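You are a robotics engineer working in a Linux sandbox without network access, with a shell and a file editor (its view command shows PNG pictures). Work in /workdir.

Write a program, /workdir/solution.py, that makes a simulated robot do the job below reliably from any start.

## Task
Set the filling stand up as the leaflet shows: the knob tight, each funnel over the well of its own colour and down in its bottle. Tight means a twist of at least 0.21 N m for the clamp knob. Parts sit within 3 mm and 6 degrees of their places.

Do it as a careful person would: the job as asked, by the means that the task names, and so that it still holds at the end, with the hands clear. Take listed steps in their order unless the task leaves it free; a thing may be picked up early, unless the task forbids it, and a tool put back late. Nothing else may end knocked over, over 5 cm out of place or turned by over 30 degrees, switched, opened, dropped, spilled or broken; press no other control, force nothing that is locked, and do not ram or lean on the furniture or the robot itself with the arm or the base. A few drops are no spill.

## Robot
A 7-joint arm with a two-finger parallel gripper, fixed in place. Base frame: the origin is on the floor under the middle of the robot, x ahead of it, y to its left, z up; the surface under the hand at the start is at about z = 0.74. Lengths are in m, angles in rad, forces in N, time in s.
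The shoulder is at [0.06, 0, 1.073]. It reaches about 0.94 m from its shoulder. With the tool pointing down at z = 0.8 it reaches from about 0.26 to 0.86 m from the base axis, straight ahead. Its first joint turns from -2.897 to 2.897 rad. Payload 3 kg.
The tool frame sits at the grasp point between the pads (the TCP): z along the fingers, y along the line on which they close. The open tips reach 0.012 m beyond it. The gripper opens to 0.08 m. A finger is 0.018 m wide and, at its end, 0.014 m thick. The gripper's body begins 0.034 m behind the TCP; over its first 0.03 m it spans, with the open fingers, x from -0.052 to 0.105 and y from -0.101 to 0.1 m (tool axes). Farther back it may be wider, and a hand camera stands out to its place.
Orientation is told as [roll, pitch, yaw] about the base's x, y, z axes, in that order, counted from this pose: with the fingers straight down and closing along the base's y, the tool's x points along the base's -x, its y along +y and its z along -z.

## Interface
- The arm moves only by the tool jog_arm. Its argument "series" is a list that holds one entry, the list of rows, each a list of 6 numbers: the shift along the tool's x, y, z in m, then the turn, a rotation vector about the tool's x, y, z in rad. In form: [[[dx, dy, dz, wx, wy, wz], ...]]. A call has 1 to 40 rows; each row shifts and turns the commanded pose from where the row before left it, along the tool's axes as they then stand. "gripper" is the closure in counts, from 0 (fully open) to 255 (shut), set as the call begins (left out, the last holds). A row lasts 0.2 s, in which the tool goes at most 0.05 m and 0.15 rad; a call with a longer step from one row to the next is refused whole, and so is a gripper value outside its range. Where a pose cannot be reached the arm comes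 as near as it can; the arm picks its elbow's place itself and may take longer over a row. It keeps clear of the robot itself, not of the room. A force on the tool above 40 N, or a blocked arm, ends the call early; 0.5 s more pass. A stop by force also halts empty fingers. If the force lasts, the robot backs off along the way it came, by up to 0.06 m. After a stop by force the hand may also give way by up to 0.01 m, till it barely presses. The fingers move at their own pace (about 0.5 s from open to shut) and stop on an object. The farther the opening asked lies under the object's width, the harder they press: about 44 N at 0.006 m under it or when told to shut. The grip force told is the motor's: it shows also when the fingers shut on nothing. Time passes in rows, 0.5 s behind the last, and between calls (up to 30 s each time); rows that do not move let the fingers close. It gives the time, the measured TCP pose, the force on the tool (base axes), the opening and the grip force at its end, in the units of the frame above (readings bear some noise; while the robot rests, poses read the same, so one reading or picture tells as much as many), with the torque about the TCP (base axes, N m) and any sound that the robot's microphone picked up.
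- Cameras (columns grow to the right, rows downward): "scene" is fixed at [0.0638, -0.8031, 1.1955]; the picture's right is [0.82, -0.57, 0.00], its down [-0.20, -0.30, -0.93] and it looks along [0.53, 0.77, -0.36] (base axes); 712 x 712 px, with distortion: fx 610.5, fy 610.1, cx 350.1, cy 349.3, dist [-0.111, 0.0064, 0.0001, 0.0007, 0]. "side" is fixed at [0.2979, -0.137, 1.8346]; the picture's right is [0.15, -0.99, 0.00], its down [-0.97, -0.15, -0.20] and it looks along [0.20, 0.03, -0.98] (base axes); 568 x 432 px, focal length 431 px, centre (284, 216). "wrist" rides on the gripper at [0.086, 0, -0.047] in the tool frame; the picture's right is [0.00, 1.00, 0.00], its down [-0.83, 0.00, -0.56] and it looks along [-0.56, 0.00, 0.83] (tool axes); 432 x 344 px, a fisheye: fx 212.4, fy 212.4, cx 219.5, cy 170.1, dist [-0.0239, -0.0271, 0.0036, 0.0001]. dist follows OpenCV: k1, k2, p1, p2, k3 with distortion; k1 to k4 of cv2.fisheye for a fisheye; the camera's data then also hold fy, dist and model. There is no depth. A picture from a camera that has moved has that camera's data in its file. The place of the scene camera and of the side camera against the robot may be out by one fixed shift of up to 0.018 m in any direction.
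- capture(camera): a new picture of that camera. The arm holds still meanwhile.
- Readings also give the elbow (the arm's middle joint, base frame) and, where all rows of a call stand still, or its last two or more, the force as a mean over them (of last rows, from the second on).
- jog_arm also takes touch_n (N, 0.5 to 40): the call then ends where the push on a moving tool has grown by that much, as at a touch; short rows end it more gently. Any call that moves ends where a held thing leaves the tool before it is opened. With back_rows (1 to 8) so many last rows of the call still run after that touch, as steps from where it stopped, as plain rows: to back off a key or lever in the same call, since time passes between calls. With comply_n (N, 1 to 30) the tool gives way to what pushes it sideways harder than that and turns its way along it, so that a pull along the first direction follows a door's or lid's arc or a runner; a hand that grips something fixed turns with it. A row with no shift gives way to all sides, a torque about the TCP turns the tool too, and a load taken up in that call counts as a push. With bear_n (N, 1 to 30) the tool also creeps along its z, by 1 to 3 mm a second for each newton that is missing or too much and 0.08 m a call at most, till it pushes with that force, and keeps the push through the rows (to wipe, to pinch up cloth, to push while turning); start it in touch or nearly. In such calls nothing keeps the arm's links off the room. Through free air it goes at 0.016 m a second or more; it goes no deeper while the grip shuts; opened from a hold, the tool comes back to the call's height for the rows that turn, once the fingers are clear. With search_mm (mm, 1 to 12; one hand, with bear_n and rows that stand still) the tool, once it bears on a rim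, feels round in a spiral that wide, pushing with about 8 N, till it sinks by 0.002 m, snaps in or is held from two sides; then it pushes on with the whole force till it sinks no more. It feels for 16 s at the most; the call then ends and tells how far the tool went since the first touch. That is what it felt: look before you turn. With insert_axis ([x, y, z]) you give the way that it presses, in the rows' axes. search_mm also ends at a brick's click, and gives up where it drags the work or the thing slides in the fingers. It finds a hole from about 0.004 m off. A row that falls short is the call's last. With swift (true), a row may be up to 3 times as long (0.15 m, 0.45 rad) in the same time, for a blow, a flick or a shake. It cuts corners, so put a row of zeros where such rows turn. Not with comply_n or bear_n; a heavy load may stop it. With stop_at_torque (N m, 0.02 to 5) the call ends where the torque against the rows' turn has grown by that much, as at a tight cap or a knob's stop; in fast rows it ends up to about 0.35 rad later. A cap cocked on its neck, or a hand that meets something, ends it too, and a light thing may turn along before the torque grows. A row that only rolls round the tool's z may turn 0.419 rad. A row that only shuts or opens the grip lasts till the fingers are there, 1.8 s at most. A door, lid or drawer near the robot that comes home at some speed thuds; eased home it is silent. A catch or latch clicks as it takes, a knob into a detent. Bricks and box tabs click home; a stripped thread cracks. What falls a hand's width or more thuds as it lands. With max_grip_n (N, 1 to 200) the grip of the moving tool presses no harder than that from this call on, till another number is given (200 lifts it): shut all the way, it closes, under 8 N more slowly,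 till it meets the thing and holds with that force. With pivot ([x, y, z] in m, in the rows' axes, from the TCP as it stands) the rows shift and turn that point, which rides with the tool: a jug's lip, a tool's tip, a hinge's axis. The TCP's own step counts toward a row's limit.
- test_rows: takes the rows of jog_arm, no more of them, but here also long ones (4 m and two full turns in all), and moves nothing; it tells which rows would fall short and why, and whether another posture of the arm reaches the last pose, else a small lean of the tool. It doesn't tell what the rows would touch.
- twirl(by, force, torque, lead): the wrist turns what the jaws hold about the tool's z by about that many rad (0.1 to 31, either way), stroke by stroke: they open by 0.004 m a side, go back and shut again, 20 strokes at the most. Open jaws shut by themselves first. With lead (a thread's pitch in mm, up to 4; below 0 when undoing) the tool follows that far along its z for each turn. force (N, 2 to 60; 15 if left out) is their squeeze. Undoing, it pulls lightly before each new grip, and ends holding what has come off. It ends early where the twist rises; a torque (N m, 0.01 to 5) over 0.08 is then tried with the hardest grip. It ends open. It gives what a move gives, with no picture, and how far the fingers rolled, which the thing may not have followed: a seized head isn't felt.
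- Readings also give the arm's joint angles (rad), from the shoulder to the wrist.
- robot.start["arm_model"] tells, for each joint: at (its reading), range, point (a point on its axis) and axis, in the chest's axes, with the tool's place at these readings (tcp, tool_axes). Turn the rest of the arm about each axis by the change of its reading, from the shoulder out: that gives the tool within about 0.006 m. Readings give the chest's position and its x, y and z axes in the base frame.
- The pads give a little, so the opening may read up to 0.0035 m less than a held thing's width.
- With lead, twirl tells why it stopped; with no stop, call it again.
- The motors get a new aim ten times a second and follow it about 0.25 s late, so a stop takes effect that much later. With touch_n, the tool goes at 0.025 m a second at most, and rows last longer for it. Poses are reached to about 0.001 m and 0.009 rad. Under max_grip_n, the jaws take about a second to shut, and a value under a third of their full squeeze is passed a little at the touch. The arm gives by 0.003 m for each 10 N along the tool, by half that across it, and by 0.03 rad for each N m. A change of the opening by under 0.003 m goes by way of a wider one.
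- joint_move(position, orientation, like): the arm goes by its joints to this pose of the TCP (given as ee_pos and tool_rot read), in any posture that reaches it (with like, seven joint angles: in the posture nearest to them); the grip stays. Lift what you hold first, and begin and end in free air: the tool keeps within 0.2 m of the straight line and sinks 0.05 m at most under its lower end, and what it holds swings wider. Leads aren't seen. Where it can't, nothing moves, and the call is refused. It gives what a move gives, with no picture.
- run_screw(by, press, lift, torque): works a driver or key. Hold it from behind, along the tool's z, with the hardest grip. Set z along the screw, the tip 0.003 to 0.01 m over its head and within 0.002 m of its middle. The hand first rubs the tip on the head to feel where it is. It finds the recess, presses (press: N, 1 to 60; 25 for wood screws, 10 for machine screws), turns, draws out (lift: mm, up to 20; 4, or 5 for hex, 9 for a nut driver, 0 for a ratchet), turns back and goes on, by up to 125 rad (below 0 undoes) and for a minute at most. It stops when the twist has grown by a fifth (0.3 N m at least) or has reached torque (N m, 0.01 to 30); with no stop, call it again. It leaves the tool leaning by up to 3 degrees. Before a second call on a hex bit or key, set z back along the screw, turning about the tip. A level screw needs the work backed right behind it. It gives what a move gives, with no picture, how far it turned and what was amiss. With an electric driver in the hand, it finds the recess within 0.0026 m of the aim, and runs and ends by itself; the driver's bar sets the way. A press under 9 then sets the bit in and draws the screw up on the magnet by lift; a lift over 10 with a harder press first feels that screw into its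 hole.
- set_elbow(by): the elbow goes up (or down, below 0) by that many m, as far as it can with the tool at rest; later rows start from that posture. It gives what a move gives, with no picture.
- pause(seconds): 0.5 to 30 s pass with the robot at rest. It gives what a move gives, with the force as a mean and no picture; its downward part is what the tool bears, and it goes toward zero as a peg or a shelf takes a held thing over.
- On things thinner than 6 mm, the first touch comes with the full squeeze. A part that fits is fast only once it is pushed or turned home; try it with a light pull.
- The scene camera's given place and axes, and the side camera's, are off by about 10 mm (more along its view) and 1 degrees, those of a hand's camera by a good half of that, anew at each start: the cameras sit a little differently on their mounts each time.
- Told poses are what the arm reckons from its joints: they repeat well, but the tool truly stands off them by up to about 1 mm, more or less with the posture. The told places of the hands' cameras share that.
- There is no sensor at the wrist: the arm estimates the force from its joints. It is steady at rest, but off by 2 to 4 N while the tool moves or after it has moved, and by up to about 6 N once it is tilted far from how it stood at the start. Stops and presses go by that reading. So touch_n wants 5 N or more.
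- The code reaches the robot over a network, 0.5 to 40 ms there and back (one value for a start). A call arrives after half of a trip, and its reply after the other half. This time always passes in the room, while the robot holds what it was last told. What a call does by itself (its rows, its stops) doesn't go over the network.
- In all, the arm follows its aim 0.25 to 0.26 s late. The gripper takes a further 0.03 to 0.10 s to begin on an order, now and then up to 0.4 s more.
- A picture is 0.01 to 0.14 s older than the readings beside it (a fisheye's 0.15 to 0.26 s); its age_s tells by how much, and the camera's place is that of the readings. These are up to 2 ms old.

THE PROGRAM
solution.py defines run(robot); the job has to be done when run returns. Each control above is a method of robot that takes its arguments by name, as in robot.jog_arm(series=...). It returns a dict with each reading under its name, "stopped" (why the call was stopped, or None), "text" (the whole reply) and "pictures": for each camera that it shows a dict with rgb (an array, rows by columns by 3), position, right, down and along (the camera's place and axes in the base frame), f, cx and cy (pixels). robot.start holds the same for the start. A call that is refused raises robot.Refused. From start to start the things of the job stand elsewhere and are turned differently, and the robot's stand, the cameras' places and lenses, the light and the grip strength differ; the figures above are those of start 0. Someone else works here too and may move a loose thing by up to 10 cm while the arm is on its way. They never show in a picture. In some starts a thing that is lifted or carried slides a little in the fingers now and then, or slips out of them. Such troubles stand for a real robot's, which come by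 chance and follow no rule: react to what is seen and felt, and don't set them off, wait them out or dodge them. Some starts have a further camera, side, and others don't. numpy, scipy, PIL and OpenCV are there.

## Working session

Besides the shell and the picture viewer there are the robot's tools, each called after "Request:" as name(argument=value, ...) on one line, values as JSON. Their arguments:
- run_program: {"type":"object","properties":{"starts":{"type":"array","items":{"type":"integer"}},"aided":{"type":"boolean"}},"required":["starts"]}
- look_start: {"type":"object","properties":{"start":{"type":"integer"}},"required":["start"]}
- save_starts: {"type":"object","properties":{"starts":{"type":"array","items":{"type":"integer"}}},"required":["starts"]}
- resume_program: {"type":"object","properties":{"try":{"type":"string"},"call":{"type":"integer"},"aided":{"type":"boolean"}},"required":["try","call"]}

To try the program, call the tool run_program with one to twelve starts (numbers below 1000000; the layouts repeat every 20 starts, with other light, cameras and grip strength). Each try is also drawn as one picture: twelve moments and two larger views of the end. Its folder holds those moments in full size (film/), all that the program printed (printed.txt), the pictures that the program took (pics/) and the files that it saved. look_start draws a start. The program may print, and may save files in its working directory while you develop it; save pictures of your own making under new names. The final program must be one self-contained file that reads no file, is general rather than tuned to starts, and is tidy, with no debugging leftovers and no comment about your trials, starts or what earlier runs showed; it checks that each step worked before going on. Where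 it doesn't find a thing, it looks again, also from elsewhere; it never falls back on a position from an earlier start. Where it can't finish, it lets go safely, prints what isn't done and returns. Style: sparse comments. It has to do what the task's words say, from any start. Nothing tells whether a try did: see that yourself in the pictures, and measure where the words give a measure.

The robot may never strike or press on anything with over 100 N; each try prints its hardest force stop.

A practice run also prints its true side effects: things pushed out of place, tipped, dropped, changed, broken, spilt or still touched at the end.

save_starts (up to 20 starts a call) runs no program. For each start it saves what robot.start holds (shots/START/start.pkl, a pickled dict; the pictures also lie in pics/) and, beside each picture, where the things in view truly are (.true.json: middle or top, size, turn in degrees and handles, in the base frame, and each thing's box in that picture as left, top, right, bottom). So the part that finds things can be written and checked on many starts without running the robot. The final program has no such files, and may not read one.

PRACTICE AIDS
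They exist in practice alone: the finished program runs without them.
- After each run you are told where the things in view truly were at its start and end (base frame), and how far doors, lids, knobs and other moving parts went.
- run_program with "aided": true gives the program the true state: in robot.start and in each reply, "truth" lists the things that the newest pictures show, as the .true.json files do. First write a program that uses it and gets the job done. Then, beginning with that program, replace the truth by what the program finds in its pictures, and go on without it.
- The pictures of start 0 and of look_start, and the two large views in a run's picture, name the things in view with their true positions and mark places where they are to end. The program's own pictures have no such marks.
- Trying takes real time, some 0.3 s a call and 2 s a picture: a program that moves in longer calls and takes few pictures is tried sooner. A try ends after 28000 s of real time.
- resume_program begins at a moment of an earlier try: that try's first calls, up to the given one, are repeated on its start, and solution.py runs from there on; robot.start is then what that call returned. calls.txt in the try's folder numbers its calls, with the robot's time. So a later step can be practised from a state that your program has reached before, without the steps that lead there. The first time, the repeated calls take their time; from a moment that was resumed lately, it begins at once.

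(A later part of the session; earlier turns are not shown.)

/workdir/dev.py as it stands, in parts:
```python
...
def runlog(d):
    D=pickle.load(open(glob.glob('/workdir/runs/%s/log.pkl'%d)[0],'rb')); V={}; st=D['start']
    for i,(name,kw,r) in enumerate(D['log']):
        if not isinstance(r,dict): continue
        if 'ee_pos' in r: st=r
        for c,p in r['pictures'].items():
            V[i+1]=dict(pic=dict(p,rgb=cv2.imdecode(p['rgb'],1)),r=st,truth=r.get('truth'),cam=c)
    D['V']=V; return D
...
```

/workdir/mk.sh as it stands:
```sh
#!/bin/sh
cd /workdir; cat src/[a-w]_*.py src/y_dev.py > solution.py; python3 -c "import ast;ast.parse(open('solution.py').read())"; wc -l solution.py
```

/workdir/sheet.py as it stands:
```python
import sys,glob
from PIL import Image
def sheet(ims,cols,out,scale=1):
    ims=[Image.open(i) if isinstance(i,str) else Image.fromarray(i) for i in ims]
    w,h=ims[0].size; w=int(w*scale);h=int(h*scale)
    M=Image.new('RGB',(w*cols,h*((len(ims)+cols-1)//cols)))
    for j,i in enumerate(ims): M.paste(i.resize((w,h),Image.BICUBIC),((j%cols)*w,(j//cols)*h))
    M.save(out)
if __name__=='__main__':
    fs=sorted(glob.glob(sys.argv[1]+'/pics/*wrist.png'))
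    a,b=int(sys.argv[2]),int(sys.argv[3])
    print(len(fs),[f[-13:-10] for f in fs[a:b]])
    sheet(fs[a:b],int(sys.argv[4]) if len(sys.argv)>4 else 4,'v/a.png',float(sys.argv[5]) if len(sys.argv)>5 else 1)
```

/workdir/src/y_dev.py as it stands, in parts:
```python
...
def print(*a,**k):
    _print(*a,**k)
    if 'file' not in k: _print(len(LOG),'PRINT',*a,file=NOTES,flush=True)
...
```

```bash
cd /workdir; cat src/m_job.py src/y_dev.py; cat dev.py ed.py
```

```text
# For each part: its foot's height over the stand's once it is set in, and how far above that it can first catch.
SEATS = {"bottle": (PLATE, 0.018), "bridge": (0.187, 0.024), "knob": (0.2047, 0.0065),
         "funnel": (0.1465, 0.051), "cup": (0.2075, 0.019)}
KNOB_HOME, PITCH = 0.197, 1.0
GRIP, WRIST_GIVE, TIGHT = 30, 0.03, 0.4


def centred(part, grip):
    """The part's pose in the tool's frame, once the pads have squared it up between them."""
    nearest = np.array([0, 0, np.clip(inv(grip)[2, 3], 0, part.shape.hi[2])])
    pivot = apply(grip, nearest[None])[0]
    a = grip[:3, 1] if part.name == "bridge" else grip[:3, 2]
    b = np.array([0, np.sign(a[1]), 0]) if part.name == "bridge" else unit(a * [1, 0, 1])
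    return nudge(grip, pivot, np.r_[0, -pivot[1], 0, rotvec(turn_between(a, b))])


class Job(Lookout):
    def __init__(self, robot):
        super().__init__(robot)
        self.stance, self.shied, self.done = None, None, []

    def check_hold(self):
        if self.arm.opening < self.stance.width - 0.006:
            raise Mishap(f"the {self.held.name} slipped out")

    def withdraw(self):
        """Leaves the place of the last pick or release the way that the hand came."""
        if self.stance is not None and self.stance.entered:
            tool, self.stance.entered = self.arm.pose, False
            risen = tool[2, 3] - self.stance.tool[2, 3]
            self.arm.slide(*(shifted(self.stance.tool, s) for s in self.stance.way if s[2] > risen), step=0.01)

    def approach(self, part, stance, views):
        """Brings the open fingers round the part, correcting by sight on the way."""
        arm, others, (lift, away) = self.arm, self.others(part, 0.12), stance.way
        self.travel(stance.q)
        arm.open(stance.opening)
        self.stance, stance.entered = stance, True
        part.pose = squared(part, part.pose, self.planner.heading(part.pose[:3, 3]))
        ways = leeway(part, 0.001, 0.01 * (part.pose[2, 2] < 0.9999 or part.name == "bridge"))
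        for shifts in ([lift + 0.25 * (away - lift)], [lift, 0 * lift]):
            views = views[-3:] + [self.look()]
            canvases = [v.fresh() for v in views]
            body = refine(part, canvases, ways, others, (1.5, 1.0, 0.8))
            newest = support(body, canvases[-1:], others)
            note("approach", body, newest, shown(body, canvases[-1:], others), gap(body.pose, part.pose))
            if newest < 0.4 * body.score and (self.shied is None or norm(self.shied - part.middle) > 0.005):
                self.shied = part.middle
                raise Mishap(f"the {part.name} seems to have moved")
            part.pose, stance.tool = body.pose, body.pose @ stance.grasp
            if not arm.slide(*(shifted(stance.tool, s) for s in shifts), step=0.005, touch_n=9):
                raise Mishap(f"the hand met something on its way to the {part.name}")

    def pick(self, part, stance, views):
        arm = self.arm
        self.approach(part, stance, views)
        note("at grasp", (arm.pose[:3, 3] - stance.tool[:3, 3]) * 1000, gap(arm.pose, stance.tool))
        arm.shut(GRIP)
        note("width", arm.opening)
        if abs(arm.opening - stance.width + 0.0015) > 0.004:
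            raise Mishap(f"the fingers missed the {part.name}")
        grip = centred(part, inv(arm.pose) @ part.pose)
        if not arm.slide(shifted(stance.tool, stance.way[0]), step=0.004, touch_n=12):
            raise Mishap(f"the {part.name} didn't come up")
        self.held, self.grip = part, grip
        self.withdraw()
        self.check_hold()

    def hover(self, goal):
        """Carries the part to above the goal, and sees how it then sits in the fingers."""
        stances = self.planner.placing(self.held, goal, inv(self.grip), self.stance.width)
        if not stances:
            raise Mishap(f"the {self.held.name} can't be placed as it is held")
        self.stance = min(stances, key=lambda s: s.cost + 0.03 * norm(s.q - self.arm.q))
        self.travel(self.stance.q)
        self.stance.entered = True
        return self.look_held()

    def look_held(self):
        self.check_hold()
        view = self.look()
        self.fit_held(view)
        return view

    def aim(self, pose):
        """Sets the stance's tool pose so that the part, as it is now held, gets to the pose."""
        now = self.stance.tool @ self.grip
        turn = turn_between(now[:3, 2], pose[:3, 2]) @ now[:3, :3]
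        if self.held.name == "bridge":
            turn = max((pose[:3, :3] @ rot_z(a) for a in (0, np.pi)), key=lambda R: np.trace(R.T @ turn))
        self.stance.tool = frame(turn, pose[:3, 3]) @ inv(self.grip)
        return self.stance.tool

    def let_go(self):
        self.stance.tool = self.arm.pose
        self.held.pose, self.held = self.arm.pose @ self.grip, None
        self.arm.open(self.stance.opening)
        self.withdraw()

    def put_down(self, goal):
        self.hover(goal)
        tool = self.aim(self.stance.pose)
        self.arm.slide(shifted(tool, self.stance.way[0]), touch_n=9)
        self.arm.slide(shifted(tool, -0.02 * UP), step=0.0015, touch_n=6)
        self.check_hold()
        note("put down", self.held.at(self.arm.pose @ self.grip), self.arm.state["stopped"])
        self.let_go()

    def goal(self, part, seat):
        return Goal(self.stand.pose @ seat, SEATS[part.name][1] + 0.045, [self.stand, *self.fitted])

    def insert(self, part, seat):
        arm, entry = self.arm, SEATS[part.name][1]
        goal = self.goal(part, seat)
        if not self.fit_stand([self.hover(goal)], 0.002):
            self.stance.entered = False
            self.locate_stand()
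            self.hover(self.goal(part, seat))

        def short():
            return arm.pose[2, 3] - self.stance.tool[2, 3]

        for _ in range(3):
            arm.slide(shifted(self.aim(self.stand.pose @ seat), (entry + 0.008) * UP), step=0.01)
            self.fit_stand([self.look_held()], 0.001)
            tool = self.aim(self.stand.pose @ seat)
            arm.slide(shifted(tool, (entry + 0.005) * UP), step=0.002)
            note("over", part.at(arm.pose @ self.grip), (arm.pose[:3, 3] - tool[:3, 3]) * 1000)
            touched = not arm.slide(shifted(tool, -0.009 * UP), step=0.002, touch_n=7)
            note("down", short(), arm.state["wrist_force"], arm.state["stopped"])
            slack = 0.008 if part.name == "bottle" else 0.003
            for _ in range(2):
                if touched and short() > slack:
                    self.check_hold()
                    arm.jog([arm.STILL] * 3, bear_n=8, search_mm=4, insert_axis=(-arm.pose[2, :3]).tolist())
                    note("search", short(), arm.state["stopped"])
            self.check_hold()
            if touched and short() < slack:
                return self.let_go()
        raise Mishap(f"the {part.name} doesn't go in")

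    def carry(self, part, seats, views):
        """Takes the part to one of the seats or, where that is out of the hand's range, to a better place."""
        goals = [self.goal(part, seat) for seat in seats]
        cost, stance, goal = self.planner.transfer(part, part.pose, goals)
        if cost > 3:
            cost, stance, goal = min((cost - 1, stance, goal), self.planner.staging(part, goals), key=lambda p: p[0])
        if stance is None:
            raise Lost(f"the {part.name} can't be grasped")
        note("plan", cost, goal.rise, np.degrees(np.arccos(-stance.tool[2, 2].clip(-1, 1))), stance.grasp[:3, 3] * 1000)
        self.pick(part, stance, views)
        self.look_held()
        if goal in goals:
            self.insert(part, seats[goals.index(goal)])
        else:
            self.put_down(goal)

    def recover(self):
        """Gets the hand clear, and empty."""
        part = self.held
        if part is not None and self.arm.opening < self.stance.width - 0.006:
            self.held = None
            part.pose = shifted(resting(part.shape, 0), np.r_[(self.arm.pose @ self.grip)[:2, 3], TABLE_LEVEL])
        if self.held is None and self.stance is not None and self.stance.entered:
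            self.arm.open(self.stance.opening)
        self.withdraw()
        if self.held is not None:
            self.put_down(self.planner.rest_for(part, inv(self.grip), self.stance.width))

    def sits(self, part, seat):
        off = inv(self.stand.pose @ seat) @ part.pose
        lowest = KNOB_HOME - seat[2, 3] if part.name == "knob" else 0
        note("sits", part.name, off[:3, 3] * 1000, np.degrees(np.arccos(off[2, 2].clip(-1, 1)))) if norm(off[:3, 3]) < 0.04 else None
        return norm(off[:2, 3]) < 0.004 and lowest - 0.004 < off[2, 3] < 0.003 and off[2, 2] > np.cos(0.12 if lowest else 0.07)

    def install(self, part, seats):
        """Gets the part into one of the seats, sees that it is there, and tells which."""
        for _ in range(12):
            try:
                self.recover()
                views = self.locate(part)
                seat = next((s for s in seats if self.sits(part, s)), None)
                if seat is None:
                    self.carry(part, seats, views)
                    continue
                if part.name == "knob":
                    self.tighten(part)
                self.fitted.append(part)
                return seat
            except Mishap as why:
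                print(f"Trying again: {why}")
        raise Lost(f"the {part.name} isn't in place")

    def wind(self):
        """Turns the knob on a little with the hardest grip; the wrist's spring back then tells the twist."""
        arm = self.arm
        arm.shut(200)
        arm.jog([[0, 0, 0, 0, 0, 0.05]] * 3)
        arm.do("pause", seconds=0.5)
        wound, torque = arm.pose, arm.state["torque"][2]
        arm.open(0.045)
        arm.do("pause", seconds=0.5)
        twist = rotvec(wound[:3, :3].T @ arm.pose[:3, :3])[2] / WRIST_GIVE
        note("wind", twist, torque - arm.state["torque"][2], arm.q[6])
        return twist

    def tighten(self, knob):
        arm = self.arm
        top = (self.stand.pose[:3, 3] + knob.pose[:3, 3]) / 2 * [1, 1, 0] + UP * (knob.pose[2, 3] + 0.015)
        tools = frame(rot_z(np.radians(np.arange(0, 360, 10))) @ TOOL_DOWN, top)
        q, ok = self.planner.postures(shifted(tools, 0.05 * UP))
        k = np.argmin(np.where(ok, np.abs(q[:, 6] + 1.4), np.inf))
        self.travel(q[k])
        arm.open(0.05)
        self.stance = Stance(0, knob.pose, tools[k], [0.02 * UP, 0.06 * UP], q[k], 0.031, 0.05)
        self.stance.entered = True
        if not arm.slide(tools[k], step=0.005, touch_n=9):
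            raise Mishap("the hand met something on its way to the knob")
        arm.slide(tools[k])
        for _ in range(4):
            stopped = arm.do("twirl", by=31, force=15, torque=0.3, lead=PITCH)
            note("twirl", stopped, arm.state.get("fingers rolled"), arm.pose[2, 3], arm.q[6])
            if stopped:
                break
        home = self.stand.pose[2, 3] + KNOB_HOME
        arm.slide(shifted(tools[k], UP * (home + 0.014 - top[2])))
        twist = next((t for t in (self.wind() for _ in range(8)) if t > TIGHT), None)
        self.withdraw()
        knob.pose = shifted(knob.pose, UP * (home - knob.pose[2, 3]))
        self.locate(knob)
        if twist is None or knob.pose[2, 3] > home + 0.0025:
            raise Mishap("the knob isn't tight yet")

    def step(self, name):
        seats = [frame(None, (x, 0, SEATS[name][0])) for x in ((-WELL_X, WELL_X) if WANTED[name] == 2 else (0,))]
        parts = sorted(self.scene.named(name), key=lambda b: round(b.pose[2, 2], 1))
        while len(parts) < len(seats):
            parts.append(Body(name, KINDS[name].shape, frame(None, -UP), 0.0, (name == "funnel") * (-parts[0].tint if parts else 1)))
            self.scene.bodies.append(parts[-1])
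        free = list(seats)
        for part in parts:
            taken = self.install(part, [seats[int(part.tint > 0)]] if name == "funnel" else free)
            free = [s for s in free if s is not taken]

    def run(self):
        self.survey()
        for name in SEATS:
            self.step(name)
            self.done.append(name)


def run(robot):
    job = Job(robot)
    try:
        job.run()
    except (Mishap, Lost) as why:
        print(f"Stopped because {why}. Not done:", ", ".join(name for name in SEATS if name not in job.done))


import pickle, time, traceback, resource
LOG=[]; TRUTH={}; CUR=[]; NOTES=open('notes.txt','w')
def _fmt(x):
    if isinstance(x,Body):
        s='%s %.2f'%(x.name,x.score)
        T=[t for t in CUR+list(TRUTH.values()) if x.name.split()[-1] in t['name'].split()[-1]]
        tilt=np.degrees(np.arccos(np.clip(x.pose[2,2],-1,1)))
        mid=x.middle if x.name!='stand' else x.pose[:3,3]+0.1055*UP
        if T:
            t=min(T,key=lambda t:norm(np.array(t['centre'])-mid))
            s+=' err%s t%.1f/%d'%(np.round((mid-t['centre'])*1000,1).tolist(),tilt,t['tilt'])
            if x.name in('stand','bridge'): s+=' y%.1f'%wrap(np.degrees(np.arctan2(x.pose[1,0],x.pose[0,0]))-t['yaw'],180)
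        else: s+=' at%s t%.1f'%(np.round(mid,3).tolist(),tilt)
        return s+';'
    if isinstance(x,(float,np.floating)): return '%.4g'%x
    if isinstance(x,tuple): return '(%.1fmm %.1fdeg)'%(x[0]*1000,np.degrees(x[1]))
    if isinstance(x,np.ndarray): return str(np.round(x,2).tolist())
    return str(x)[:70]
def note(*a): print('%d'%len(LOG),*map(_fmt,a),file=NOTES,flush=True)
class Spy:
    def __init__(s,robot): s.robot=robot; s.start=robot.start; s.Refused=robot.Refused; s.see(robot.start)
    def see(s,r):
        if r.get('truth') and r.get('pictures'):
            CUR[:]=r['truth']
            for t in r['truth']:
                same=[k for k in TRUTH if k[0]==t['name'] and norm(np.array(TRUTH[k]['centre'])-t['centre'])<0.03]
                TRUTH[same[0] if same else (t['name'],len(TRUTH))]=t
    def __getattr__(s,name):
        def call(**kw):
            try: r=getattr(s.robot,name)(**kw)
            except s.Refused as e: LOG.append((name,kw,str(e))); raise
            s.see(r); k={a:b for a,b in r.items() if a!='pictures'}
            k['pictures']={c:dict(p,rgb=cv2.imencode('.png',np.asarray(p['rgb']))[1]) for c,p in (r.get('pictures') or {}).items()}
            LOG.append((name,kw,k))
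            new=[a for a in r if a not in KEYS and not a.startswith(('joints allow','stopped in','taken'))]
            if new: note('KEYS',*[f'{a}={r[a]}' for a in new])
            return r
        return call
KEYS={'t','ee_pos','tool_rot','wrist_force','torque','gripper_width','finger_force','joint angles','elbow','mean force','stopped','text','pictures','truth','chest position','chest axes','fingers rolled','strokes'}
_run=run; _print=print
def print(*a,**k):
    _print(*a,**k)
    if 'file' not in k: _print(len(LOG),'PRINT',*a,file=NOTES,flush=True)
def run(robot):
    try: _run(Spy(robot))
    except Exception: print(traceback.format_exc()[-900:])
    finally:
        print('cpu %.0f calls %d t %.0f'%(time.process_time(),len(LOG),max([l[2].get('t',0) for l in LOG if isinstance(l[2],dict)]+[0])))
        if type(robot).__name__!='R': pickle.dump(dict(start=robot.start,log=LOG),open('log.pkl','wb'))
import pickle,glob,time,sys,os,json
for f in sorted(glob.glob('/workdir/src/[a-w]_*.py')): exec(compile(open(f).read(),f,'exec'))
from sheet import sheet
np.set_printoptions(precision=4,suppress=True,linewidth=200)
def load(i):
    f=glob.glob(f'/workdir/runs/00[56]_start{i}/log.pkl')[0] if isinstance(i,int) else i+'/log.pkl'
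    return pickle.load(open(f,'rb'))
def tpose(r): return frame(Rotation.from_euler('xyz',r['tool_rot']).as_matrix()@TOOL_DOWN,r['ee_pos'])
def truth(D,k=None):
    T={}
    for t in D['start']['truth']: T[(t['name'],tuple(t['centre']))]=t
    for l in D['log'][:k]:
        for t in l['truth'] or []: T.setdefault((t['name'],tuple(t['centre'])),t)
    return list(T.values())
M0=frame(rot([-0.0028,0.0047,-0.0078]),[-0.0062,-0.00423,-0.01358])
def rect(v,o,ex,ey,xr,yr,res=0.00025,grid=0.01):
    xs=np.arange(xr[0],xr[1],res); ys=np.arange(yr[1],yr[0],-res)
    P=np.array(o)+xs[None,:,None]*np.array(ex)+ys[:,None,None]*np.array(ey)
    uv=v.project(P).astype(np.float32)
    im=cv2.remap(v.rgb,uv[...,0],uv[...,1],cv2.INTER_CUBIC)
    if grid:
        for gx in np.arange(np.ceil(xr[0]/grid-1e-6),xr[1]/grid):
            for gy in np.arange(np.ceil(yr[0]/grid-1e-6),yr[1]/grid):
                c=(int(round((gx*grid-xr[0])/res)),int(round((yr[1]-gy*grid)/res)))
                cv2.drawMarker(im,c,(255,0,255) if gx==0 or gy==0 else (0,255,255),cv2.MARKER_CROSS,5,1)
    return im
def save(im,f='v/a.png'): cv2.imwrite(f,im[...,::-1])
def pics(L,M):
    return [Picture(l['pic'],M,Body('hand',hand_shape(l['r']['gripper_width']),tpose(l['r']))) for l in L]
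def overlay(v,bodies,z=3,crop=None,others=(),pad=12):
    im=cv2.resize(v.rgb,None,fx=z,fy=z,interpolation=cv2.INTER_CUBIC); U=[]
    for b in bodies:
        P,D=v.outline(b,[o for o in others if o is not b]); uv=(v.project(P)+0.5)*z-0.5; U.append(uv)
        for u in uv: cv2.circle(im,(int(round(u[0]*4)),int(round(u[1]*4))),4 if z>2 else 1,(255,0,255),-1,cv2.LINE_AA,2)
    if crop:
        U=np.concatenate(U)
        if not len(U): return np.zeros((crop,crop,3),np.uint8)
        c=(U.min(0)+U.max(0))/2; s=(U.max(0)-U.min(0)).max()+pad*z
        A=np.array([[crop/s,0,crop/2-c[0]*crop/s],[0,crop/s,crop/2-c[1]*crop/s]])
        im=cv2.warpAffine(cv2.resize(v.rgb,None,fx=z,fy=z,interpolation=cv2.INTER_CUBIC),A,(crop,crop),flags=cv2.INTER_LINEAR)
        for u in U@A[:,:2].T+A[:,2]: cv2.circle(im,(int(round(u[0]*4)),int(round(u[1]*4))),4,(255,0,255),-1,cv2.LINE_AA,2)
    return im
def yawof(T): return np.degrees(np.arctan2(T[1,0],T[0,0]))
def geofit(build,p0,cases,iters=8,name=''):
    """cases: list of (pose, views, ways, others); fits geometry with poses"""
    keys=list(p0); p=np.array([p0[k] for k in keys],float); poses=[c[0] for c in cases]
    def raw(sh,eye):
        cs=[]
        for part,I in zip(sh.parts,sh.inverse):
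            P,D=part.edges(apply(I,eye[None])[0]); cs.append((apply(part.pose,P),D@part.pose[:3,:3].T))
        return join(cs)
    for it in range(iters):
        sp=max(0.9,2.2-0.3*it)
        sh=build(**dict(zip(keys,p))); shs=[build(**dict(zip(keys,p+0.002*np.eye(len(p))[k]))) for k in range(len(p))]
        N=len(p)+sum(len(c[2]) for c in cases); H=np.eye(N)*0.5; g=np.zeros(N); o=len(p)
        for ci,(T0,views,ways,others) in enumerate(cases):
            T=poses[ci]; b=Body('',sh,T)
            for v in views:
                eye=apply(inv(T),v.eye[None])[0]; P,D=raw(sh,eye); W=apply(T,P); D=D@T[:3,:3].T
                k=~sh.hides(eye,P)&v.sees(W,others)&(norm(np.cross(D,unit(W-v.eye)))>0.3)
                R=[raw(s,eye)[0] for s in shs]
                if k.sum()<5 or any(len(r)!=len(P) for r in R): continue
                W,D=W[k],D[k]; uv,n=v.across(W,D); off,st=v.nearest_edge(uv,n,sp,sh.clear)
                J=np.zeros((len(W),N))
                for j,r in enumerate(R): J[:,j]=((v.project(apply(T,r[k]))-uv)*n).sum(-1)/0.002
                flow=ways[:,None,:3]+np.cross(ways[:,None,3:],W-b.middle)
                J[:,o:o+len(ways)]=((v.project(W+0.01*flow)-uv)*n).sum(-1).T/0.01
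                w=st/(1+(off/(0.7*sp))**2)**2; H+=J.T@(w[:,None]*J); g+=J.T@(w*off)
            o+=len(ways)
        x=np.linalg.solve(H,g)*1.3; p+=x[:len(p)]; o=len(p)
        for ci,c in enumerate(cases):
            poses[ci]=nudge(poses[ci],Body('',sh,poses[ci]).middle,x[o:o+len(c[2])]@c[2]); o+=len(c[2])
    sd=np.sqrt(np.diag(np.linalg.inv(H)))[:len(p)]*0.4
    print(name,' '.join('%s=%.2f(%.2f)'%t for t in zip(keys,p,sd)))
    for T,c in list(zip(poses,cases))[:6]: print('   ',(T[:3,3]-c[0][:3,3])*1000,round(yawof(T)-yawof(c[0]),2))
    return build(**dict(zip(keys,p))),poses
def mountfit(cases,M,iters=6,intr=False):
    """cases: [body, views, ways]"""
    allv={id(v):v for c in cases for v in c[1]}.values()
    for it in range(iters):
        sp=max(0.9,3-0.5*it); nm=10 if intr else 6
        N=nm+sum(len(c[2]) for c in cases); H=np.eye(N)*0.5; g=np.zeros(N); o=nm; rs=[]
        for c in cases:
            b,views,ways=c
            for v in views:
                W,D=v.outline(b)
                if len(W)<5: continue
                uv,n=v.across(W,D); off,st=v.nearest_edge(uv,n,sp,b.shape.clear); J=np.zeros((len(W),N))
                for j in range(6):
                    d=np.eye(6)[j]*(0.001 if j<3 else 0.005)*0.01
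                    v.remount(M@frame(rot(d[3:]),d[:3])); J[:,j]=((v.project(W)-uv)*n).sum(-1)/0.01
                v.remount(M)
                if intr:
                    e=uv-v.c; J[:,6]=(e*n).sum(-1)*0.005; J[:,7:9]=n; J[:,9]=(e*n).sum(-1)*(norm(e)/212)**2*0.005
                flow=ways[:,None,:3]+np.cross(ways[:,None,3:],W-b.middle)
                J[:,o:o+len(ways)]=((v.project(W+0.01*flow)-uv)*n).sum(-1).T/0.01
                w=st/(1+(off/(0.7*sp))**2)**2; H+=J.T@(w[:,None]*J); g+=J.T@(w*off); rs.append(np.abs(off[st>0.7]))
            o+=len(ways)
        x=np.linalg.solve(H,g)*1.3; o=nm
        M=M@frame(rot(x[3:6]*0.005),x[:3]*0.001)
        for v in allv:
            v.remount(M)
            if intr: v.f=v.f*(1+0.005*x[6]); v.c=v.c+x[7:9]; v.k[0]+=0.005*x[9]
        for c in cases:
            c[0]=c[0].at(nudge(c[0].pose,c[0].middle,x[o:o+len(c[2])]@c[2])); o+=len(c[2])
    print('mount',M[:3,3]*1000,rotvec(M[:3,:3]),'res',np.median(np.concatenate(rs)),(v.f,v.c,v.k) if intr else '')
    return M
def runlog(d):
    D=pickle.load(open(glob.glob('/workdir/runs/%s/log.pkl'%d)[0],'rb')); V={}; st=D['start']
    for i,(name,kw,r) in enumerate(D['log']):
        if not isinstance(r,dict): continue
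        if 'ee_pos' in r: st=r
        for c,p in r['pictures'].items():
            V[i+1]=dict(pic=dict(p,rgb=cv2.imdecode(p['rgb'],1)),r=st,truth=r.get('truth'),cam=c)
    D['V']=V; return D
def grid(ims,cols,f='v/a.png'):
    h=max(i.shape[0] for i in ims); w=max(i.shape[1] for i in ims); rows=-(-len(ims)//cols)
    out=np.zeros((rows*h,cols*w,3),np.uint8)
    for k,i in enumerate(ims): out[k//cols*h:k//cols*h+i.shape[0],k%cols*w:k%cols*w+i.shape[1]]=i
    save(out,f)
def note(*a): pass
def sub(f,*pairs):
    f='/workdir/src/'+f; s=open(f).read()
    for a,b in pairs:
        assert a in s,(f,a)
        s=s.replace(a,b)
    open(f,'w').write(s)
def between(f,a,b,new):
    f='/workdir/src/'+f; s=open(f).read(); i=s.index(a); j=s.index(b,i) if b else len(s)
    open(f,'w').write(s[:i]+new+s[j:])
```

```bash
cd /workdir; mkdir -p bak; cp -r src bak/src_v2; ./mk.sh
```

```text
1949 solution.py
```

Request:
run_program(starts=[5,6], aided=true)

```text
start 5: the program ran to its end; ended at 959 s after 529 calls; force stops 0; side effects: filler bottle0 is still touched; picture: runs/014_start5/film.png
truly, at the start (base frame, m): filling stand middle [0.541, -0.012, 0.845], turned -15.0 degrees; funnel bridge middle [0.567, 0.254, 0.765], turned -98.0 degrees; open bottle middle [0.725, 0.066, 0.817], turned -170.0 degrees; filling funnel middle [0.836, -0.398, 0.78], turned 5.0 degrees; strainer cup middle [0.629, -0.513, 0.756], turned -6.0 degrees; open bottle middle [0.803, 0.314, 0.817], turned 122.0 degrees; filling funnel middle [0.607, -0.254, 0.788], turned 175.0 degrees; strainer cup middle [0.469, -0.167, 0.756], turned 74.0 degrees; clamp knob middle [0.584, -0.393, 0.757], turned 176.0 degrees; parts board middle [0.641, 0.243, 0.751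], turned -98.0 degrees
truly, at the end (base frame, m): filling stand middle [0.541, -0.012, 0.845], turned -15.0 degrees; funnel bridge middle [0.567, 0.254, 0.765], turned -98.0 degrees; open bottle middle [0.377, 0.447, 0.917], turned -147.0 degrees; filling funnel middle [0.836, -0.398, 0.78], turned 5.0 degrees; strainer cup middle [0.629, -0.513, 0.756], turned -6.0 degrees; open bottle middle [0.607, -0.032, 0.83], turned -103.0 degrees; filling funnel middle [0.607, -0.254, 0.788], turned 175.0 degrees; strainer cup middle [0.469, -0.167, 0.756], turned 74.0 degrees; clamp knob middle [0.584, -0.393, 0.757], turned 176.0 degrees; parts board middle [0.641, 0.243, 0.751], turned -98.0 degrees
Trying again: no free way
Trying again: the bottle doesn't go in
Trying again: the bottle can't be placed as it is held
Trying again: the bottle can't be placed as it is held
Trying again: the bottle can't be placed as it is held
Stopped because the bottle isn't in place. Not done: bottle, bridge, knob, funnel, cup
cpu 161 calls 529 t 959

start 6: the program ran to its end; ended at 352 s after 248 calls; force stops 0; side effects: none; picture: runs/014_start6/film.png
truly, at the start (base frame, m): filling stand middle [0.521, -0.205, 0.845], turned -89.0 degrees; funnel bridge middle [0.583, 0.07, 0.765], turned -90.0 degrees; open bottle middle [0.687, -0.189, 0.817], turned -6.0 degrees; filling funnel middle [0.687, -0.498, 0.788], turned -32.0 degrees; strainer cup middle [0.636, -0.34, 0.761], turned 88.0 degrees; open bottle middle [0.427, 0.024, 0.817], turned 22.0 degrees; filling funnel middle [0.721, -0.365, 0.788], turned 98.0 degrees; strainer cup middle [0.497, -0.524, 0.756], turned -24.0 degrees; clamp knob middle [0.387, -0.302, 0.749], turned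 43.0 degrees
truly, at the end (base frame, m): filling stand middle [0.521, -0.205, 0.845], turned -89.0 degrees; funnel bridge middle [0.583, 0.07, 0.765], turned -90.0 degrees; open bottle middle [0.524, -0.272, 0.83], turned -24.0 degrees; filling funnel middle [0.687, -0.498, 0.788], turned -32.0 degrees; strainer cup middle [0.636, -0.34, 0.761], turned 88.0 degrees; open bottle middle [0.522, -0.138, 0.83], turned -39.0 degrees; filling funnel middle [0.721, -0.365, 0.788], turned 98.0 degrees; strainer cup middle [0.497, -0.524, 0.756], turned -24.0 degrees; clamp knob middle [0.387, -0.302, 0.749], turned 43.0 degrees
Stopped because the bottle can't be grasped. Not done: bottle, bridge, knob, funnel, cup
cpu 51 calls 248 t 352
```

```bash
cd /workdir; cut -c1-230 runs/014_start6/notes.txt | head -90
```

```text
45 mount [7.79, -1.39, 0.37] stand 0.76 err[-0.6, 0.3, 0.5] t0.0/0 y-0.3;
45 pool funnel 0.58 err[0.4, -0.8, -3.0] t0.3/0; funnel 0.53 err[-0.4, 0.4, 2.2] t0.4/0; funnel 0.00 err[55.2, -11.6, -5.2] t0.1/0; funnel 0.00 err[-81.9, 37.1, -17.4] t0.8/0;
45 survey stand 0.76 err[-0.6, 0.3, 0.5] t0.0/0 y-0.3; tube board 0.47 err[-1.2, -0.1, -1.3] t0.0/0; bridge 0.86 err[-1.1, 0.3, 0.1] t0.0/0 y-0.0; ring board 0.60 err[-0.8, 0.8, -2.7] t0.0/0; funnel 0.58 err[0.4, -0.8, -3.0] t0.3/
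57 stand stand 0.76 err[-0.3, 0.3, 0.3] t0.0/0 y-0.4; (0.4mm 0.2deg)
57 mount [7.33, -1.1, 0.42] stand 0.76 err[-0.3, 0.3, 0.5] t0.0/0 y-0.4;
68 stand stand 0.75 err[-0.1, -0.3, 0.6] t0.0/0 y-0.2; (0.6mm 0.2deg)
68 confirm bottle 0.30 err[-0.5, -0.9, 1.9] t0.0/0; (1.9mm 0.3deg)
68 plan 0.182 0.063 5.547 [-0.3, -0.02, 143.16]
74 approach bottle 0.28 err[-0.5, -1.0, 1.9] t0.0/0; 0.2656 0.9938 (0.1mm 0.0deg)
77 approach bottle 0.27 err[-0.4, -0.9, 1.6] t0.0/0; 0.2251 0.9937 (0.3mm 0.0deg)
78 at grasp [0.28, -0.47, 0.3] (0.6mm 0.5deg)
79 width 0.0241
83 held bottle 0.30 err[-0.6, -0.2, 1.4] t0.3/0; 0.2473 bottle 0.35 err[-4.2, -0.8, -4.8] t0.2/0; [-3.68, 0.07, 6.62] (6.9mm 0.5deg)
86 held bottle 0.30 err[-2.9, 3.4, -5.0] t0.2/1; 0.3097 bottle 0.32 err[-3.0, 3.9, -6.3] t0.2/1; [-0.33, -0.21, 1.37] (1.4mm 0.0deg)
86 stand stand 0.69 err[-0.5, 0.4, 0.4] t0.0/0 y-0.6; (0.8mm 0.3deg)
89 held bottle 0.30 err[-2.2, 3.0, -4.8] t0.3/1; 0.1988 bottle 0.28 err[-1.2, -0.9, -1.8] t1.1/1; [4.89, 1.54, -3.38] (3.9mm 1.2deg)
89 stand stand 0.67 err[-0.5, 0.4, 0.2] t0.0/0 y-0.5; (0.3mm 0.0deg)
90 over bottle 0.30 err[-2.5, 4.9, -8.5] t0.1/1; [-0.42, 0.3, 22.85]
91 down -0.002852 [1.1, 0.2, 0.7] stopped in row 16: the force on the tool changed by as much as was ask
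104 stand stand 0.72 err[-0.4, 0.1, 0.2] t0.0/0 y-0.3; (0.3mm 0.2deg)
104 recheck bottle 0.2728
104 confirm bottle 0.16 err[-1.7, -0.4, 1.3] t0.0/0; (6.0mm 0.1deg)
118 pool bottle 0.31 err[-13.2, 2.5, -7.1] t0.3/0; bottle 0.09 err[-116.9, -118.6, 3.4] t0.5/0; bottle 0.05 err[-27.4, 41.9, -9.4] t0.3/0; bottle 0.04 err[-37.8, -44.9, -9.4] t0.2/0;
118 pool bottle 0.36 err[-197.1, -123.7, -62.2] t83.2/0; bottle 0.33 err[-196.7, -97.1, -60.0] t81.1/0; bottle 0.31 err[-13.2, 2.5, -7.1] t0.3/0; bottle 0.27 err[-193.0, -189.0, -59.1] t95.6/0;
118 find again bottle 0.22 bottle 0.36 err[-197.1, -123.7, -62.2] t83.2/0;
163 find again bottle inf bottle 0.39 err[-1.6, 2.1, -1.9] t0.1/0;
174 stand stand 0.74 err[-0.3, 0.1, 0.3] t0.0/0 y-0.4; (0.2mm 0.0deg)
174 confirm bottle 0.25 err[-0.9, -0.3, 1.3] t0.0/0; (4.0mm 0.1deg)
174 sits bottle [1.46, 1.14, 2.5] 3.066e-05
184 stand stand 0.72 err[-0.2, 0.1, 0.4] t0.0/0 y-0.4; (0.1mm 0.0deg)
184 confirm bottle 0.33 err[-1.1, -0.3, 1.7] t0.0/0; (1.7mm 0.5deg)
184 plan 2.787e-07 0.063 0 [0.0, 0.0, 141.5]
188 approach bottle 0.28 err[-1.1, -0.3, 1.3] t0.0/0; 0.2614 0.9193 (0.3mm 0.0deg)
191 approach bottle 0.29 err[-1.2, -0.2, 0.7] t0.0/0; 0.321 0.9565 (0.7mm 0.0deg)
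192 at grasp [0.17, 0.18, -0.06] (0.2mm 0.2deg)
193 width 0.0243
197 held bottle 0.33 err[-1.3, 0.2, 0.8] t0.1/0; 0.2401 bottle 0.44 err[2.2, -2.6, -2.8] t0.9/0; [-5.48, -0.42, 3.58] (4.7mm 1.0deg)
203 held bottle 0.33 err[1.4, -3.0, -2.2] t0.2/1; 0.2741 bottle 0.29 err[1.2, -2.3, -4.0] t0.5/1; [1.28, 0.19, 1.75] (1.7mm 0.5deg)
203 stand stand 0.69 err[0.2, 0.4, 0.3] t0.0/0 y-0.6; (0.6mm 0.2deg)
206 held bottle 0.33 err[1.7, -2.7, -2.9] t0.1/1; 0.1629 bottle 0.30 err[4.7, -8.1, -1.8] t0.3/1; [-5.92, -0.3, -1.02] (6.5mm 0.2deg)
206 stand stand 0.69 err[0.2, 0.4, 0.5] t0.0/0 y-0.6; (0.2mm 0.1deg)
207 over bottle 0.33 err[2.0, -3.2, -6.2] t0.3/1; [0.32, -0.21, 22.77]
208 down 0.01777 [-0.8, -0.6, -0.1] stopped in row 6: the force on the tool changed by as much as was aske
209 KEYS the tool went since the first touch=[0.0039, 0.0001, -0.0177]
209 search -0.0006315 stopped in row 3: it sank and bears again, or is held from two sides; 
221 stand stand 0.64 err[-0.0, 0.3, 0.5] t0.0/0 y-0.5; (0.3mm 0.2deg)
221 confirm bottle 0.14 err[-0.7, 0.1, -0.1] t0.0/0; (3.4mm 0.5deg)
235 pool bottle 0.29 err[19.4, -18.2, -12.9] t0.4/0; bottle 0.26 err[-13.1, 4.7, -8.6] t0.1/0; bottle 0.24 err[-35.3, -14.4, -11.0] t0.2/0; bottle 0.11 err[70.6, 15.8, -11.2] t0.0/0;
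235 pool bottle 0.33 err[-201.4, -221.3, -72.4] t100.6/0; bottle 0.30 err[-294.2, -49.7, -75.5] t85.5/0; bottle 0.29 err[19.4, -18.2, -12.9] t0.4/0; bottle 0.26 err[-13.1, 4.7, -8.6] t0.1/0;
235 find again bottle 0.22 bottle 0.33 err[-201.4, -221.3, -72.4] t100.6/0;
248 stand stand 0.71 err[-0.9, 0.3, 0.5] t0.0/0 y-0.3; (0.8mm 0.2deg)
248 confirm bottle 0.22 err[-300.9, -26.4, -90.4] t89.7/0; (254.5mm 177.2deg)
248 PRINT Stopped because the bottle can't be grasped. Not done: bottle, bridge, knob, funnel, cup
248 PRINT cpu 51 calls 248 t 352
```

```bash
cd /workdir; cut -c1-230 runs/014_start5/notes.txt | head -120
```

```text
47 mount [1.33, -2.14, 11.94] stand 0.75 err[-0.6, 0.3, 0.5] t0.0/0 y-0.2;
47 pool funnel 0.75 err[-0.2, 0.4, 1.0] t0.2/0; funnel 0.73 err[0.3, 0.0, 1.5] t0.4/0; funnel 0.00 err[62.5, 122.4, 4.6] t0.1/0; funnel 0.00 err[-137.6, 86.3, -20.2] t0.4/0;
47 survey stand 0.75 err[-0.6, 0.3, 0.5] t0.0/0 y-0.2; tube board 0.72 err[-1.4, 0.5, -1.9] t0.0/0; bridge 0.87 err[-0.7, -0.1, 0.5] t0.0/0 y-0.1; ring board 0.64 err[-0.0, 0.4, -2.4] t0.0/0; funnel 0.75 err[-0.2, 0.4, 1.0] t0.2/0
58 stand stand 0.77 err[-0.8, 0.5, 0.6] t0.0/0 y-0.4; (0.3mm 0.1deg)
58 mount [1.25, -2.28, 11.88] stand 0.75 err[-0.8, 0.5, 0.5] t0.0/0 y-0.4;
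69 confirm bottle 0.37 err[-0.7, 0.1, 1.4] t0.0/0; (1.6mm 0.2deg)
69 plan 0.1898 0.063 11.77 [-0.44, -0.46, 143.74]
74 approach bottle 0.38 err[-0.7, 0.1, 1.5] t0.0/0; 0.3969 0.9938 (0.2mm 0.0deg)
77 approach bottle 0.39 err[-0.7, 0.1, 1.5] t0.0/0; 0.3353 0.9935 (0.1mm 0.0deg)
78 at grasp [-0.48, 0.11, -0.0] (0.5mm 0.2deg)
79 width 0.0241
83 held bottle 0.37 err[-0.6, 0.0, 1.7] t0.4/0; 0.2478 bottle 0.43 err[0.5, 3.6, -0.4] t0.7/0; [-3.87, 0.26, 2.91] (3.6mm 0.6deg)
89 held bottle 0.37 err[-2.8, 1.2, -1.4] t0.2/1; 0.2266 bottle 0.28 err[-2.6, 1.7, -0.7] t1.1/1; [-1.53, -0.53, -0.37] (1.5mm 1.1deg)
89 stand stand 0.65 err[-0.9, 0.6, 0.1] t0.0/0 y-0.3; (0.4mm 0.1deg)
92 held bottle 0.37 err[-3.4, 2.3, -1.4] t0.3/1; 0.1488 bottle 0.17 err[-5.5, 3.4, 0.4] t2.8/1; [0.66, 0.17, -1.62] (6.4mm 2.8deg)
92 stand stand 0.67 err[-0.9, 0.8, 0.9] t0.0/0 y-0.0; (0.8mm 0.3deg)
93 over bottle 0.37 err[-3.7, 2.9, -3.5] t0.2/1; [-0.31, 0.2, 23.18]
94 down 7.652e-05 [0.8, 3.0, 2.0] stopped in row 15: the force on the tool changed by as much as was ask
106 stand stand 0.75 err[-0.4, 0.6, 0.8] t0.0/0 y-0.3; (0.6mm 0.3deg)
106 confirm bottle 0.19 err[-0.6, 0.1, 3.1] t0.0/0; (4.3mm 0.2deg)
106 sits bottle [1.44, -0.08, 3.81] 1.544e-05
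106 plan 0.007558 0.063 0 [0.0, 0.0, 141.5]
110 approach bottle 0.22 err[-0.5, -0.0, 2.9] t0.0/0; 0.1253 0.8272 (0.2mm 0.0deg)
113 approach bottle 0.19 err[-0.6, 0.0, 3.1] t0.0/0; 0.1711 0.8608 (0.2mm 0.0deg)
114 at grasp [-0.19, 0.09, 0.93] (1.0mm 0.0deg)
115 width 0.0241
119 held bottle 0.19 err[-0.7, -0.4, 3.4] t0.1/0; 0.2108 bottle 0.35 err[-3.4, -2.0, 0.2] t0.2/0; [-2.99, -0.34, 3.15] (4.5mm 0.1deg)
119 PRINT Trying again: no free way
125 held bottle 0.19 err[2.5, -1.8, 0.2] t0.1/0; 0.3269 bottle 0.44 err[3.1, -1.6, -4.0] t0.9/0; [-1.48, 0.62, 4.16] (4.3mm 0.9deg)
127 put down bottle 0.19 err[2.5, -3.1, -105.9] t0.3/0; stopped in row 20: the force on the tool changed by as much as was ask
140 confirm bottle 0.36 err[-0.9, 0.8, -0.3] t0.0/0; (5.0mm 0.3deg)
140 plan 8.084e-08 0.063 0 [0.0, 0.0, 141.5]
144 approach bottle 0.35 err[-0.9, 0.7, 0.0] t0.0/0; 0.2944 0.8951 (0.3mm 0.0deg)
147 approach bottle 0.38 err[-1.0, 0.4, 0.6] t0.0/0; 0.3529 0.9937 (0.6mm 0.0deg)
148 at grasp [0.05, -0.06, 0.44] (0.4mm 0.1deg)
149 width 0.0241
153 held bottle 0.36 err[-1.0, 0.5, 0.9] t0.0/0; 0.3712 bottle 0.41 err[-7.1, 1.7, -4.9] t3.4/0; [-10.08, -0.16, 5.89] (5.9mm 3.4deg)
160 held bottle 0.36 err[0.2, 1.2, 0.2] t0.2/0; 0.1564 bottle 0.32 err[-1.7, 4.3, -6.5] t0.6/0; [-4.45, 0.03, 6.68] (7.2mm 0.7deg)
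160 stand stand 0.76 err[-0.7, 0.6, 0.7] t0.0/0 y-0.3; (0.3mm 0.0deg)
163 held bottle 0.36 err[-2.2, 3.7, -6.5] t0.3/1; 0.309 bottle 0.31 err[-2.3, 4.2, -5.7] t0.3/1; [-0.52, -0.18, -0.82] (1.0mm 0.0deg)
163 stand stand 0.77 err[-0.9, 0.8, 0.6] t0.0/0 y-0.4; (0.3mm 0.1deg)
164 over bottle 0.36 err[-1.6, 5.2, -10.2] t0.2/1; [0.57, 0.15, 22.71]
165 down -0.005087 [-0.1, 0.4, -1.1] stopped in row 16: the force on the tool changed by as much as was ask
179 stand stand 0.75 err[-0.5, 0.4, 0.7] t0.0/0 y-0.2; (0.6mm 0.2deg)
179 confirm bottle 0.23 err[-0.3, 0.5, 1.5] t0.0/0; (7.8mm 0.2deg)
179 sits bottle [1.07, -1.85, 2.25] 8.049e-05
191 stand stand 0.68 err[-0.4, 0.2, 0.8] t0.0/0 y-0.2; (0.2mm 0.0deg)
191 confirm bottle 0.36 err[0.3, 1.1, -0.0] t0.0/0; (2.1mm 0.5deg)
191 plan 0.01017 0.063 0 [0.0, 0.0, 141.5]
196 approach bottle 0.34 err[0.4, 1.0, -0.0] t0.0/0; 0.3966 0.882 (0.1mm 0.0deg)
199 approach bottle 0.34 err[0.3, 0.9, -0.4] t0.0/0; 0.3302 0.9937 (0.4mm 0.0deg)
200 at grasp [0.3, 0.51, -0.03] (0.6mm 0.3deg)
201 width 0.0235
205 held bottle 0.36 err[-0.6, 1.4, -0.1] t0.1/0; 0.2099 bottle 0.36 err[2.9, -5.0, -6.3] t2.9/0; [-10.49, 0.32, 6.26] (7.0mm 2.9deg)
211 held bottle 0.36 err[1.9, -5.6, -6.8] t0.1/3; 0.21 bottle 0.22 err[2.1, -5.6, -8.4] t0.8/3; [0.9, 0.21, 1.75] (1.9mm 0.7deg)
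211 stand stand 0.72 err[-0.2, 0.4, 0.6] t0.0/0 y-0.5; (0.4mm 0.3deg)
214 held bottle 0.36 err[2.3, -5.9, -6.7] t0.1/3; 0.1792 bottle 0.24 err[1.4, -4.4, -9.4] t2.9/3; [5.29, -0.56, 3.14] (3.5mm 2.8deg)
214 stand stand 0.74 err[-0.2, 0.1, 0.5] t0.0/0 y-0.5; (0.3mm 0.0deg)
215 over bottle 0.36 err[2.5, -6.0, -10.4] t0.1/3; [0.05, -0.21, 22.65]
216 down -0.004653 [0.1, 0.1, 1.4] stopped in row 16: the force on the tool changed by as much as was ask
228 stand stand 0.75 err[-0.4, 0.7, 0.6] t0.0/0 y-0.3; (0.6mm 0.2deg)
228 confirm bottle 0.23 err[-0.0, 0.1, 3.2] t0.0/0; (9.1mm 0.2deg)
228 sits bottle [-1.06, 0.22, 4.09] 0.0007246
228 plan 0.02123 0.063 0 [0.0, 0.0, 141.5]
233 approach bottle 0.26 err[0.1, 0.0, 2.8] t0.0/0; 0.2246 0.7578 (0.4mm 0.0deg)
236 approach bottle 0.27 err[0.2, -0.0, 2.6] t0.0/0; 0.2518 0.85 (0.2mm 0.0deg)
237 at grasp [0.3, 0.0, -1.07] (1.1mm 0.4deg)
238 width 0.0245
242 held bottle 0.23 err[0.0, -0.2, 2.0] t0.5/1; 0.2157 bottle 0.40 err[9.4, -2.9, -4.5] t3.6/1; [-5.27, 0.39, 6.52] (16.4mm 4.0deg)
245 held bottle 0.23 err[8.6, -2.7, -4.9] t0.3/4; 0.3935 bottle 0.43 err[8.2, -2.5, -2.5] t0.7/4; [1.16, 0.06, -2.22] (2.4mm 0.5deg)
245 stand stand 0.74 err[-0.1, 0.6, 0.6] t0.0/0 y-0.3; (0.3mm 0.1deg)
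248 held bottle 0.23 err[9.3, -2.1, -5.2] t0.3/4; 0.2492 bottle 0.38 err[9.2, -2.4, -3.0] t4.2/4; [-4.59, -0.38, -2.69] (5.8mm 3.9deg)
248 stand stand 0.71 err[-0.4, 0.5, 0.5] t0.0/0 y-0.3; (0.3mm 0.0deg)
249 over bottle 0.23 err[10.3, -3.1, -7.0] t0.3/4; [-0.03, -0.42, 23.96]
250 down 0.01716 [2.2, 0.7, 1.0] stopped in row 7: the force on the tool changed by as much as was aske
251 KEYS the tool went since the first touch=[0.0047, 0.0017, -0.0177]
251 search -0.0007384 stopped in row 3: it sank and bears again, or is held from two sides; 
263 stand stand 0.74 err[-0.4, 0.6, 0.6] t0.0/0 y-0.3; (0.2mm 0.0deg)
263 confirm bottle 0.18 err[-0.3, 0.4, 3.4] t0.0/0; (5.8mm 1.7deg)
263 sits bottle [-1.52, 0.46, 4.3] 0.003765
263 plan 0.02147 0.063 0 [0.0, 0.0, 141.5]
267 approach bottle 0.27 err[-0.1, 0.6, 2.6] t0.0/0; 0.222 0.7578 (0.9mm 0.0deg)
270 approach bottle 0.25 err[0.1, 0.7, 1.8] t0.0/0; 0.1929 0.8438 (0.8mm 0.0deg)
271 at grasp [-0.38, 0.22, -0.52] (0.7mm 0.3deg)
272 width 0.0245
276 held bottle 0.18 err[-0.4, 0.7, 2.4] t0.1/0; 0.1717 bottle 0.34 err[3.3, -1.4, 0.3] t0.6/0; [-5.01, -0.09, 2.11] (4.2mm 0.6deg)
280 held bottle 0.18 err[4.3, -1.7, -0.5] t0.2/0; 0.2704 bottle 0.33 err[5.0, -1.8, -3.1] t0.3/0; [-0.09, 0.26, 2.68] (2.9mm 0.5deg)
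280 stand stand 0.72 err[0.1, 0.4, 0.6] t0.0/0 y-0.3; (0.4mm 0.0deg)
283 held bottle 0.18 err[3.2, -2.1, -0.1] t0.4/1; 0.2334 bottle 0.32 err[6.3, -2.6, -1.9] t1.0/1; [-2.1, 1.08, 1.87] (4.4mm 0.7deg)
283 stand stand 0.72 err[-0.0, 0.5, 0.4] t0.0/0 y-0.4; (0.2mm 0.0deg)
284 over bottle 0.18 err[3.3, -2.7, -3.6] t0.4/1; [0.36, -0.14, 22.51]
285 down 0.001008 [0.9, 1.8, 0.7] stopped in row 13: the force on the tool changed by as much as was ask
297 stand stand 0.73 err[-0.4, 0.7, 0.6] t0.0/0 y-0.2; (0.4mm 0.1deg)
297 confirm bottle 0.20 err[0.1, 0.6, 3.8] t0.0/0; (4.9mm 0.2deg)
297 sits bottle [-1.78, -0.45, 4.66] 0.01956
297 plan 0.02263 0.063 0 [0.0, 0.0, 141.5]
301 approach bottle 0.26 err[0.2, 0.8, 2.8] t0.0/0; 0.2177 0.7578 (1.0mm 0.0deg)
304 approach bottle 0.26 err[0.3, 0.9, 2.0] t0.0/0; 0.167 0.8438 (0.8mm 0.0deg)
305 at grasp [-0.07, -0.18, -0.22] (0.3mm 0.2deg)
306 width 0.0245
310 held bottle 0.20 err[-0.3, 0.5, 1.7] t0.1/0; 0.252 bottle 0.35 err[2.7, -0.9, -0.6] t0.1/0; [-3.32, 0.26, 2.3] (4.1mm 0.0deg)
314 held bottle 0.20 err[0.0, 0.1, 1.9] t0.2/0; 0.1622 bottle 0.29 err[3.1, -2.3, -0.3] t0.4/0; [-4.14, 0.07, 2.19] (4.1mm 0.3deg)
314 stand stand 0.76 err[-0.2, 0.4, 0.5] t0.0/0 y-0.4; (0.4mm 0.1deg)
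317 held bottle 0.20 err[2.7, -2.0, 0.3] t0.4/0; 0.253 bottle 0.25 err[2.8, -2.0, 0.3] t1.1/0; [-1.06, 0.11, 0.03] (1.2mm 0.9deg)
317 stand stand 0.74 err[-0.1, 0.5, 0.5] t0.0/0 y-0.4; (0.1mm 0.0deg)
318 over bottle 0.20 err[3.2, -1.8, -3.5] t0.3/0; [-0.46, -0.33, 22.43]
319 down 0.001027 [1.6, 0.1, 0.3] stopped in row 13: the force on the tool changed by as much as was ask
330 stand stand 0.74 err[-0.4, 0.6, 0.4] t0.1/0 y-0.3; (0.3mm 0.0deg)
330 confirm bottle 0.22 err[-0.4, 0.3, 4.3] t0.0/0; (5.2mm 0.1deg)
330 sits bottle [-1.54, 0.37, 5.32] 0.1017
330 plan 0.02209 0.063 0 [0.0, 0.0, 141.5]
335 approach bottle 0.25 err[-0.3, 0.4, 3.6] t0.0/0; 0.1887 0.7453 (0.7mm 0.0deg)
338 approach bottle 0.25 err[-0.2, 0.6, 3.2] t0.0/0; 0.1922 0.8438 (0.4mm 0.0deg)
339 at grasp [-0.07, 0.44, -0.23] (0.5mm 0.3deg)
340 width 0.0235
344 held bottle 0.22 err[-0.3, 0.1, 3.4] t0.4/0; 0.1617 bottle 0.46 err[8.8, -3.0, -3.0] t3.5/0; [-5.2, 0.03, 6.56] (16.1mm 3.9deg)
347 held bottle 0.22 err[8.4, -3.0, -3.9] t0.3/4; 0.3932 bottle 0.44 err[8.3, -2.7, -1.7] t1.1/4; [1.42, 0.3, -2.04] (2.5mm 0.9deg)
347 stand stand 0.72 err[-0.2, 0.5, 0.6] t0.1/0 y-0.3; (0.2mm 0.0deg)
350 held bottle 0.22 err[9.0, -2.9, -3.9] t0.3/4; 0.226 bottle 0.30 err[4.9, -1.3, -1.8] t1.3/4; [2.82, 0.13, -2.04] (6.7mm 1.4deg)
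350 stand stand 0.70 err[-0.3, 0.6, 0.4] t0.2/0 y-0.3; (0.2mm 0.0deg)
```

```bash
cd /workdir; export OMP_NUM_THREADS=1 OPENBLAS_NUM_THREADS=1; cat > t28.py <<'E'
from dev import *
D=runlog('014_start5'); V=D['V']
print(sorted(V)[:60])
print(V[83]['truth'][:3])
E
python3 t28.py | cut -c1-1500
```

```text
[6, 9, 12, 15, 18, 22, 25, 28, 31, 34, 37, 40, 44, 47, 51, 55, 58, 62, 66, 69, 74, 77, 83, 89, 92, 99, 103, 106, 110, 113, 119, 125, 132, 136, 140, 144, 147, 153, 160, 163, 170, 174, 179, 183, 187, 191, 196, 199, 205, 211, 214, 221, 225, 228, 233, 236, 242, 245, 248, 256]
[{'name': 'filling stand', 'centre': [0.541, -0.012, 0.845], 'size': [0.21, 0.124, 0.211], 'yaw': -15.0, 'tilt': 0, 'foot_top_z': [0.74, 0.951]}, {'name': 'funnel bridge', 'centre': [0.567, 0.254, 0.765], 'size': [0.196, 0.052, 0.01], 'yaw': -98.0, 'tilt': 0, 'foot_top_z': [0.76, 0.77]}, {'name': 'open bottle', 'centre': [0.725, 0.066, 0.817], 'size': [0.05, 0.048, 0.154], 'yaw': -170.0, 'tilt': 0, 'foot_top_z': [0.74, 0.894]}]
```

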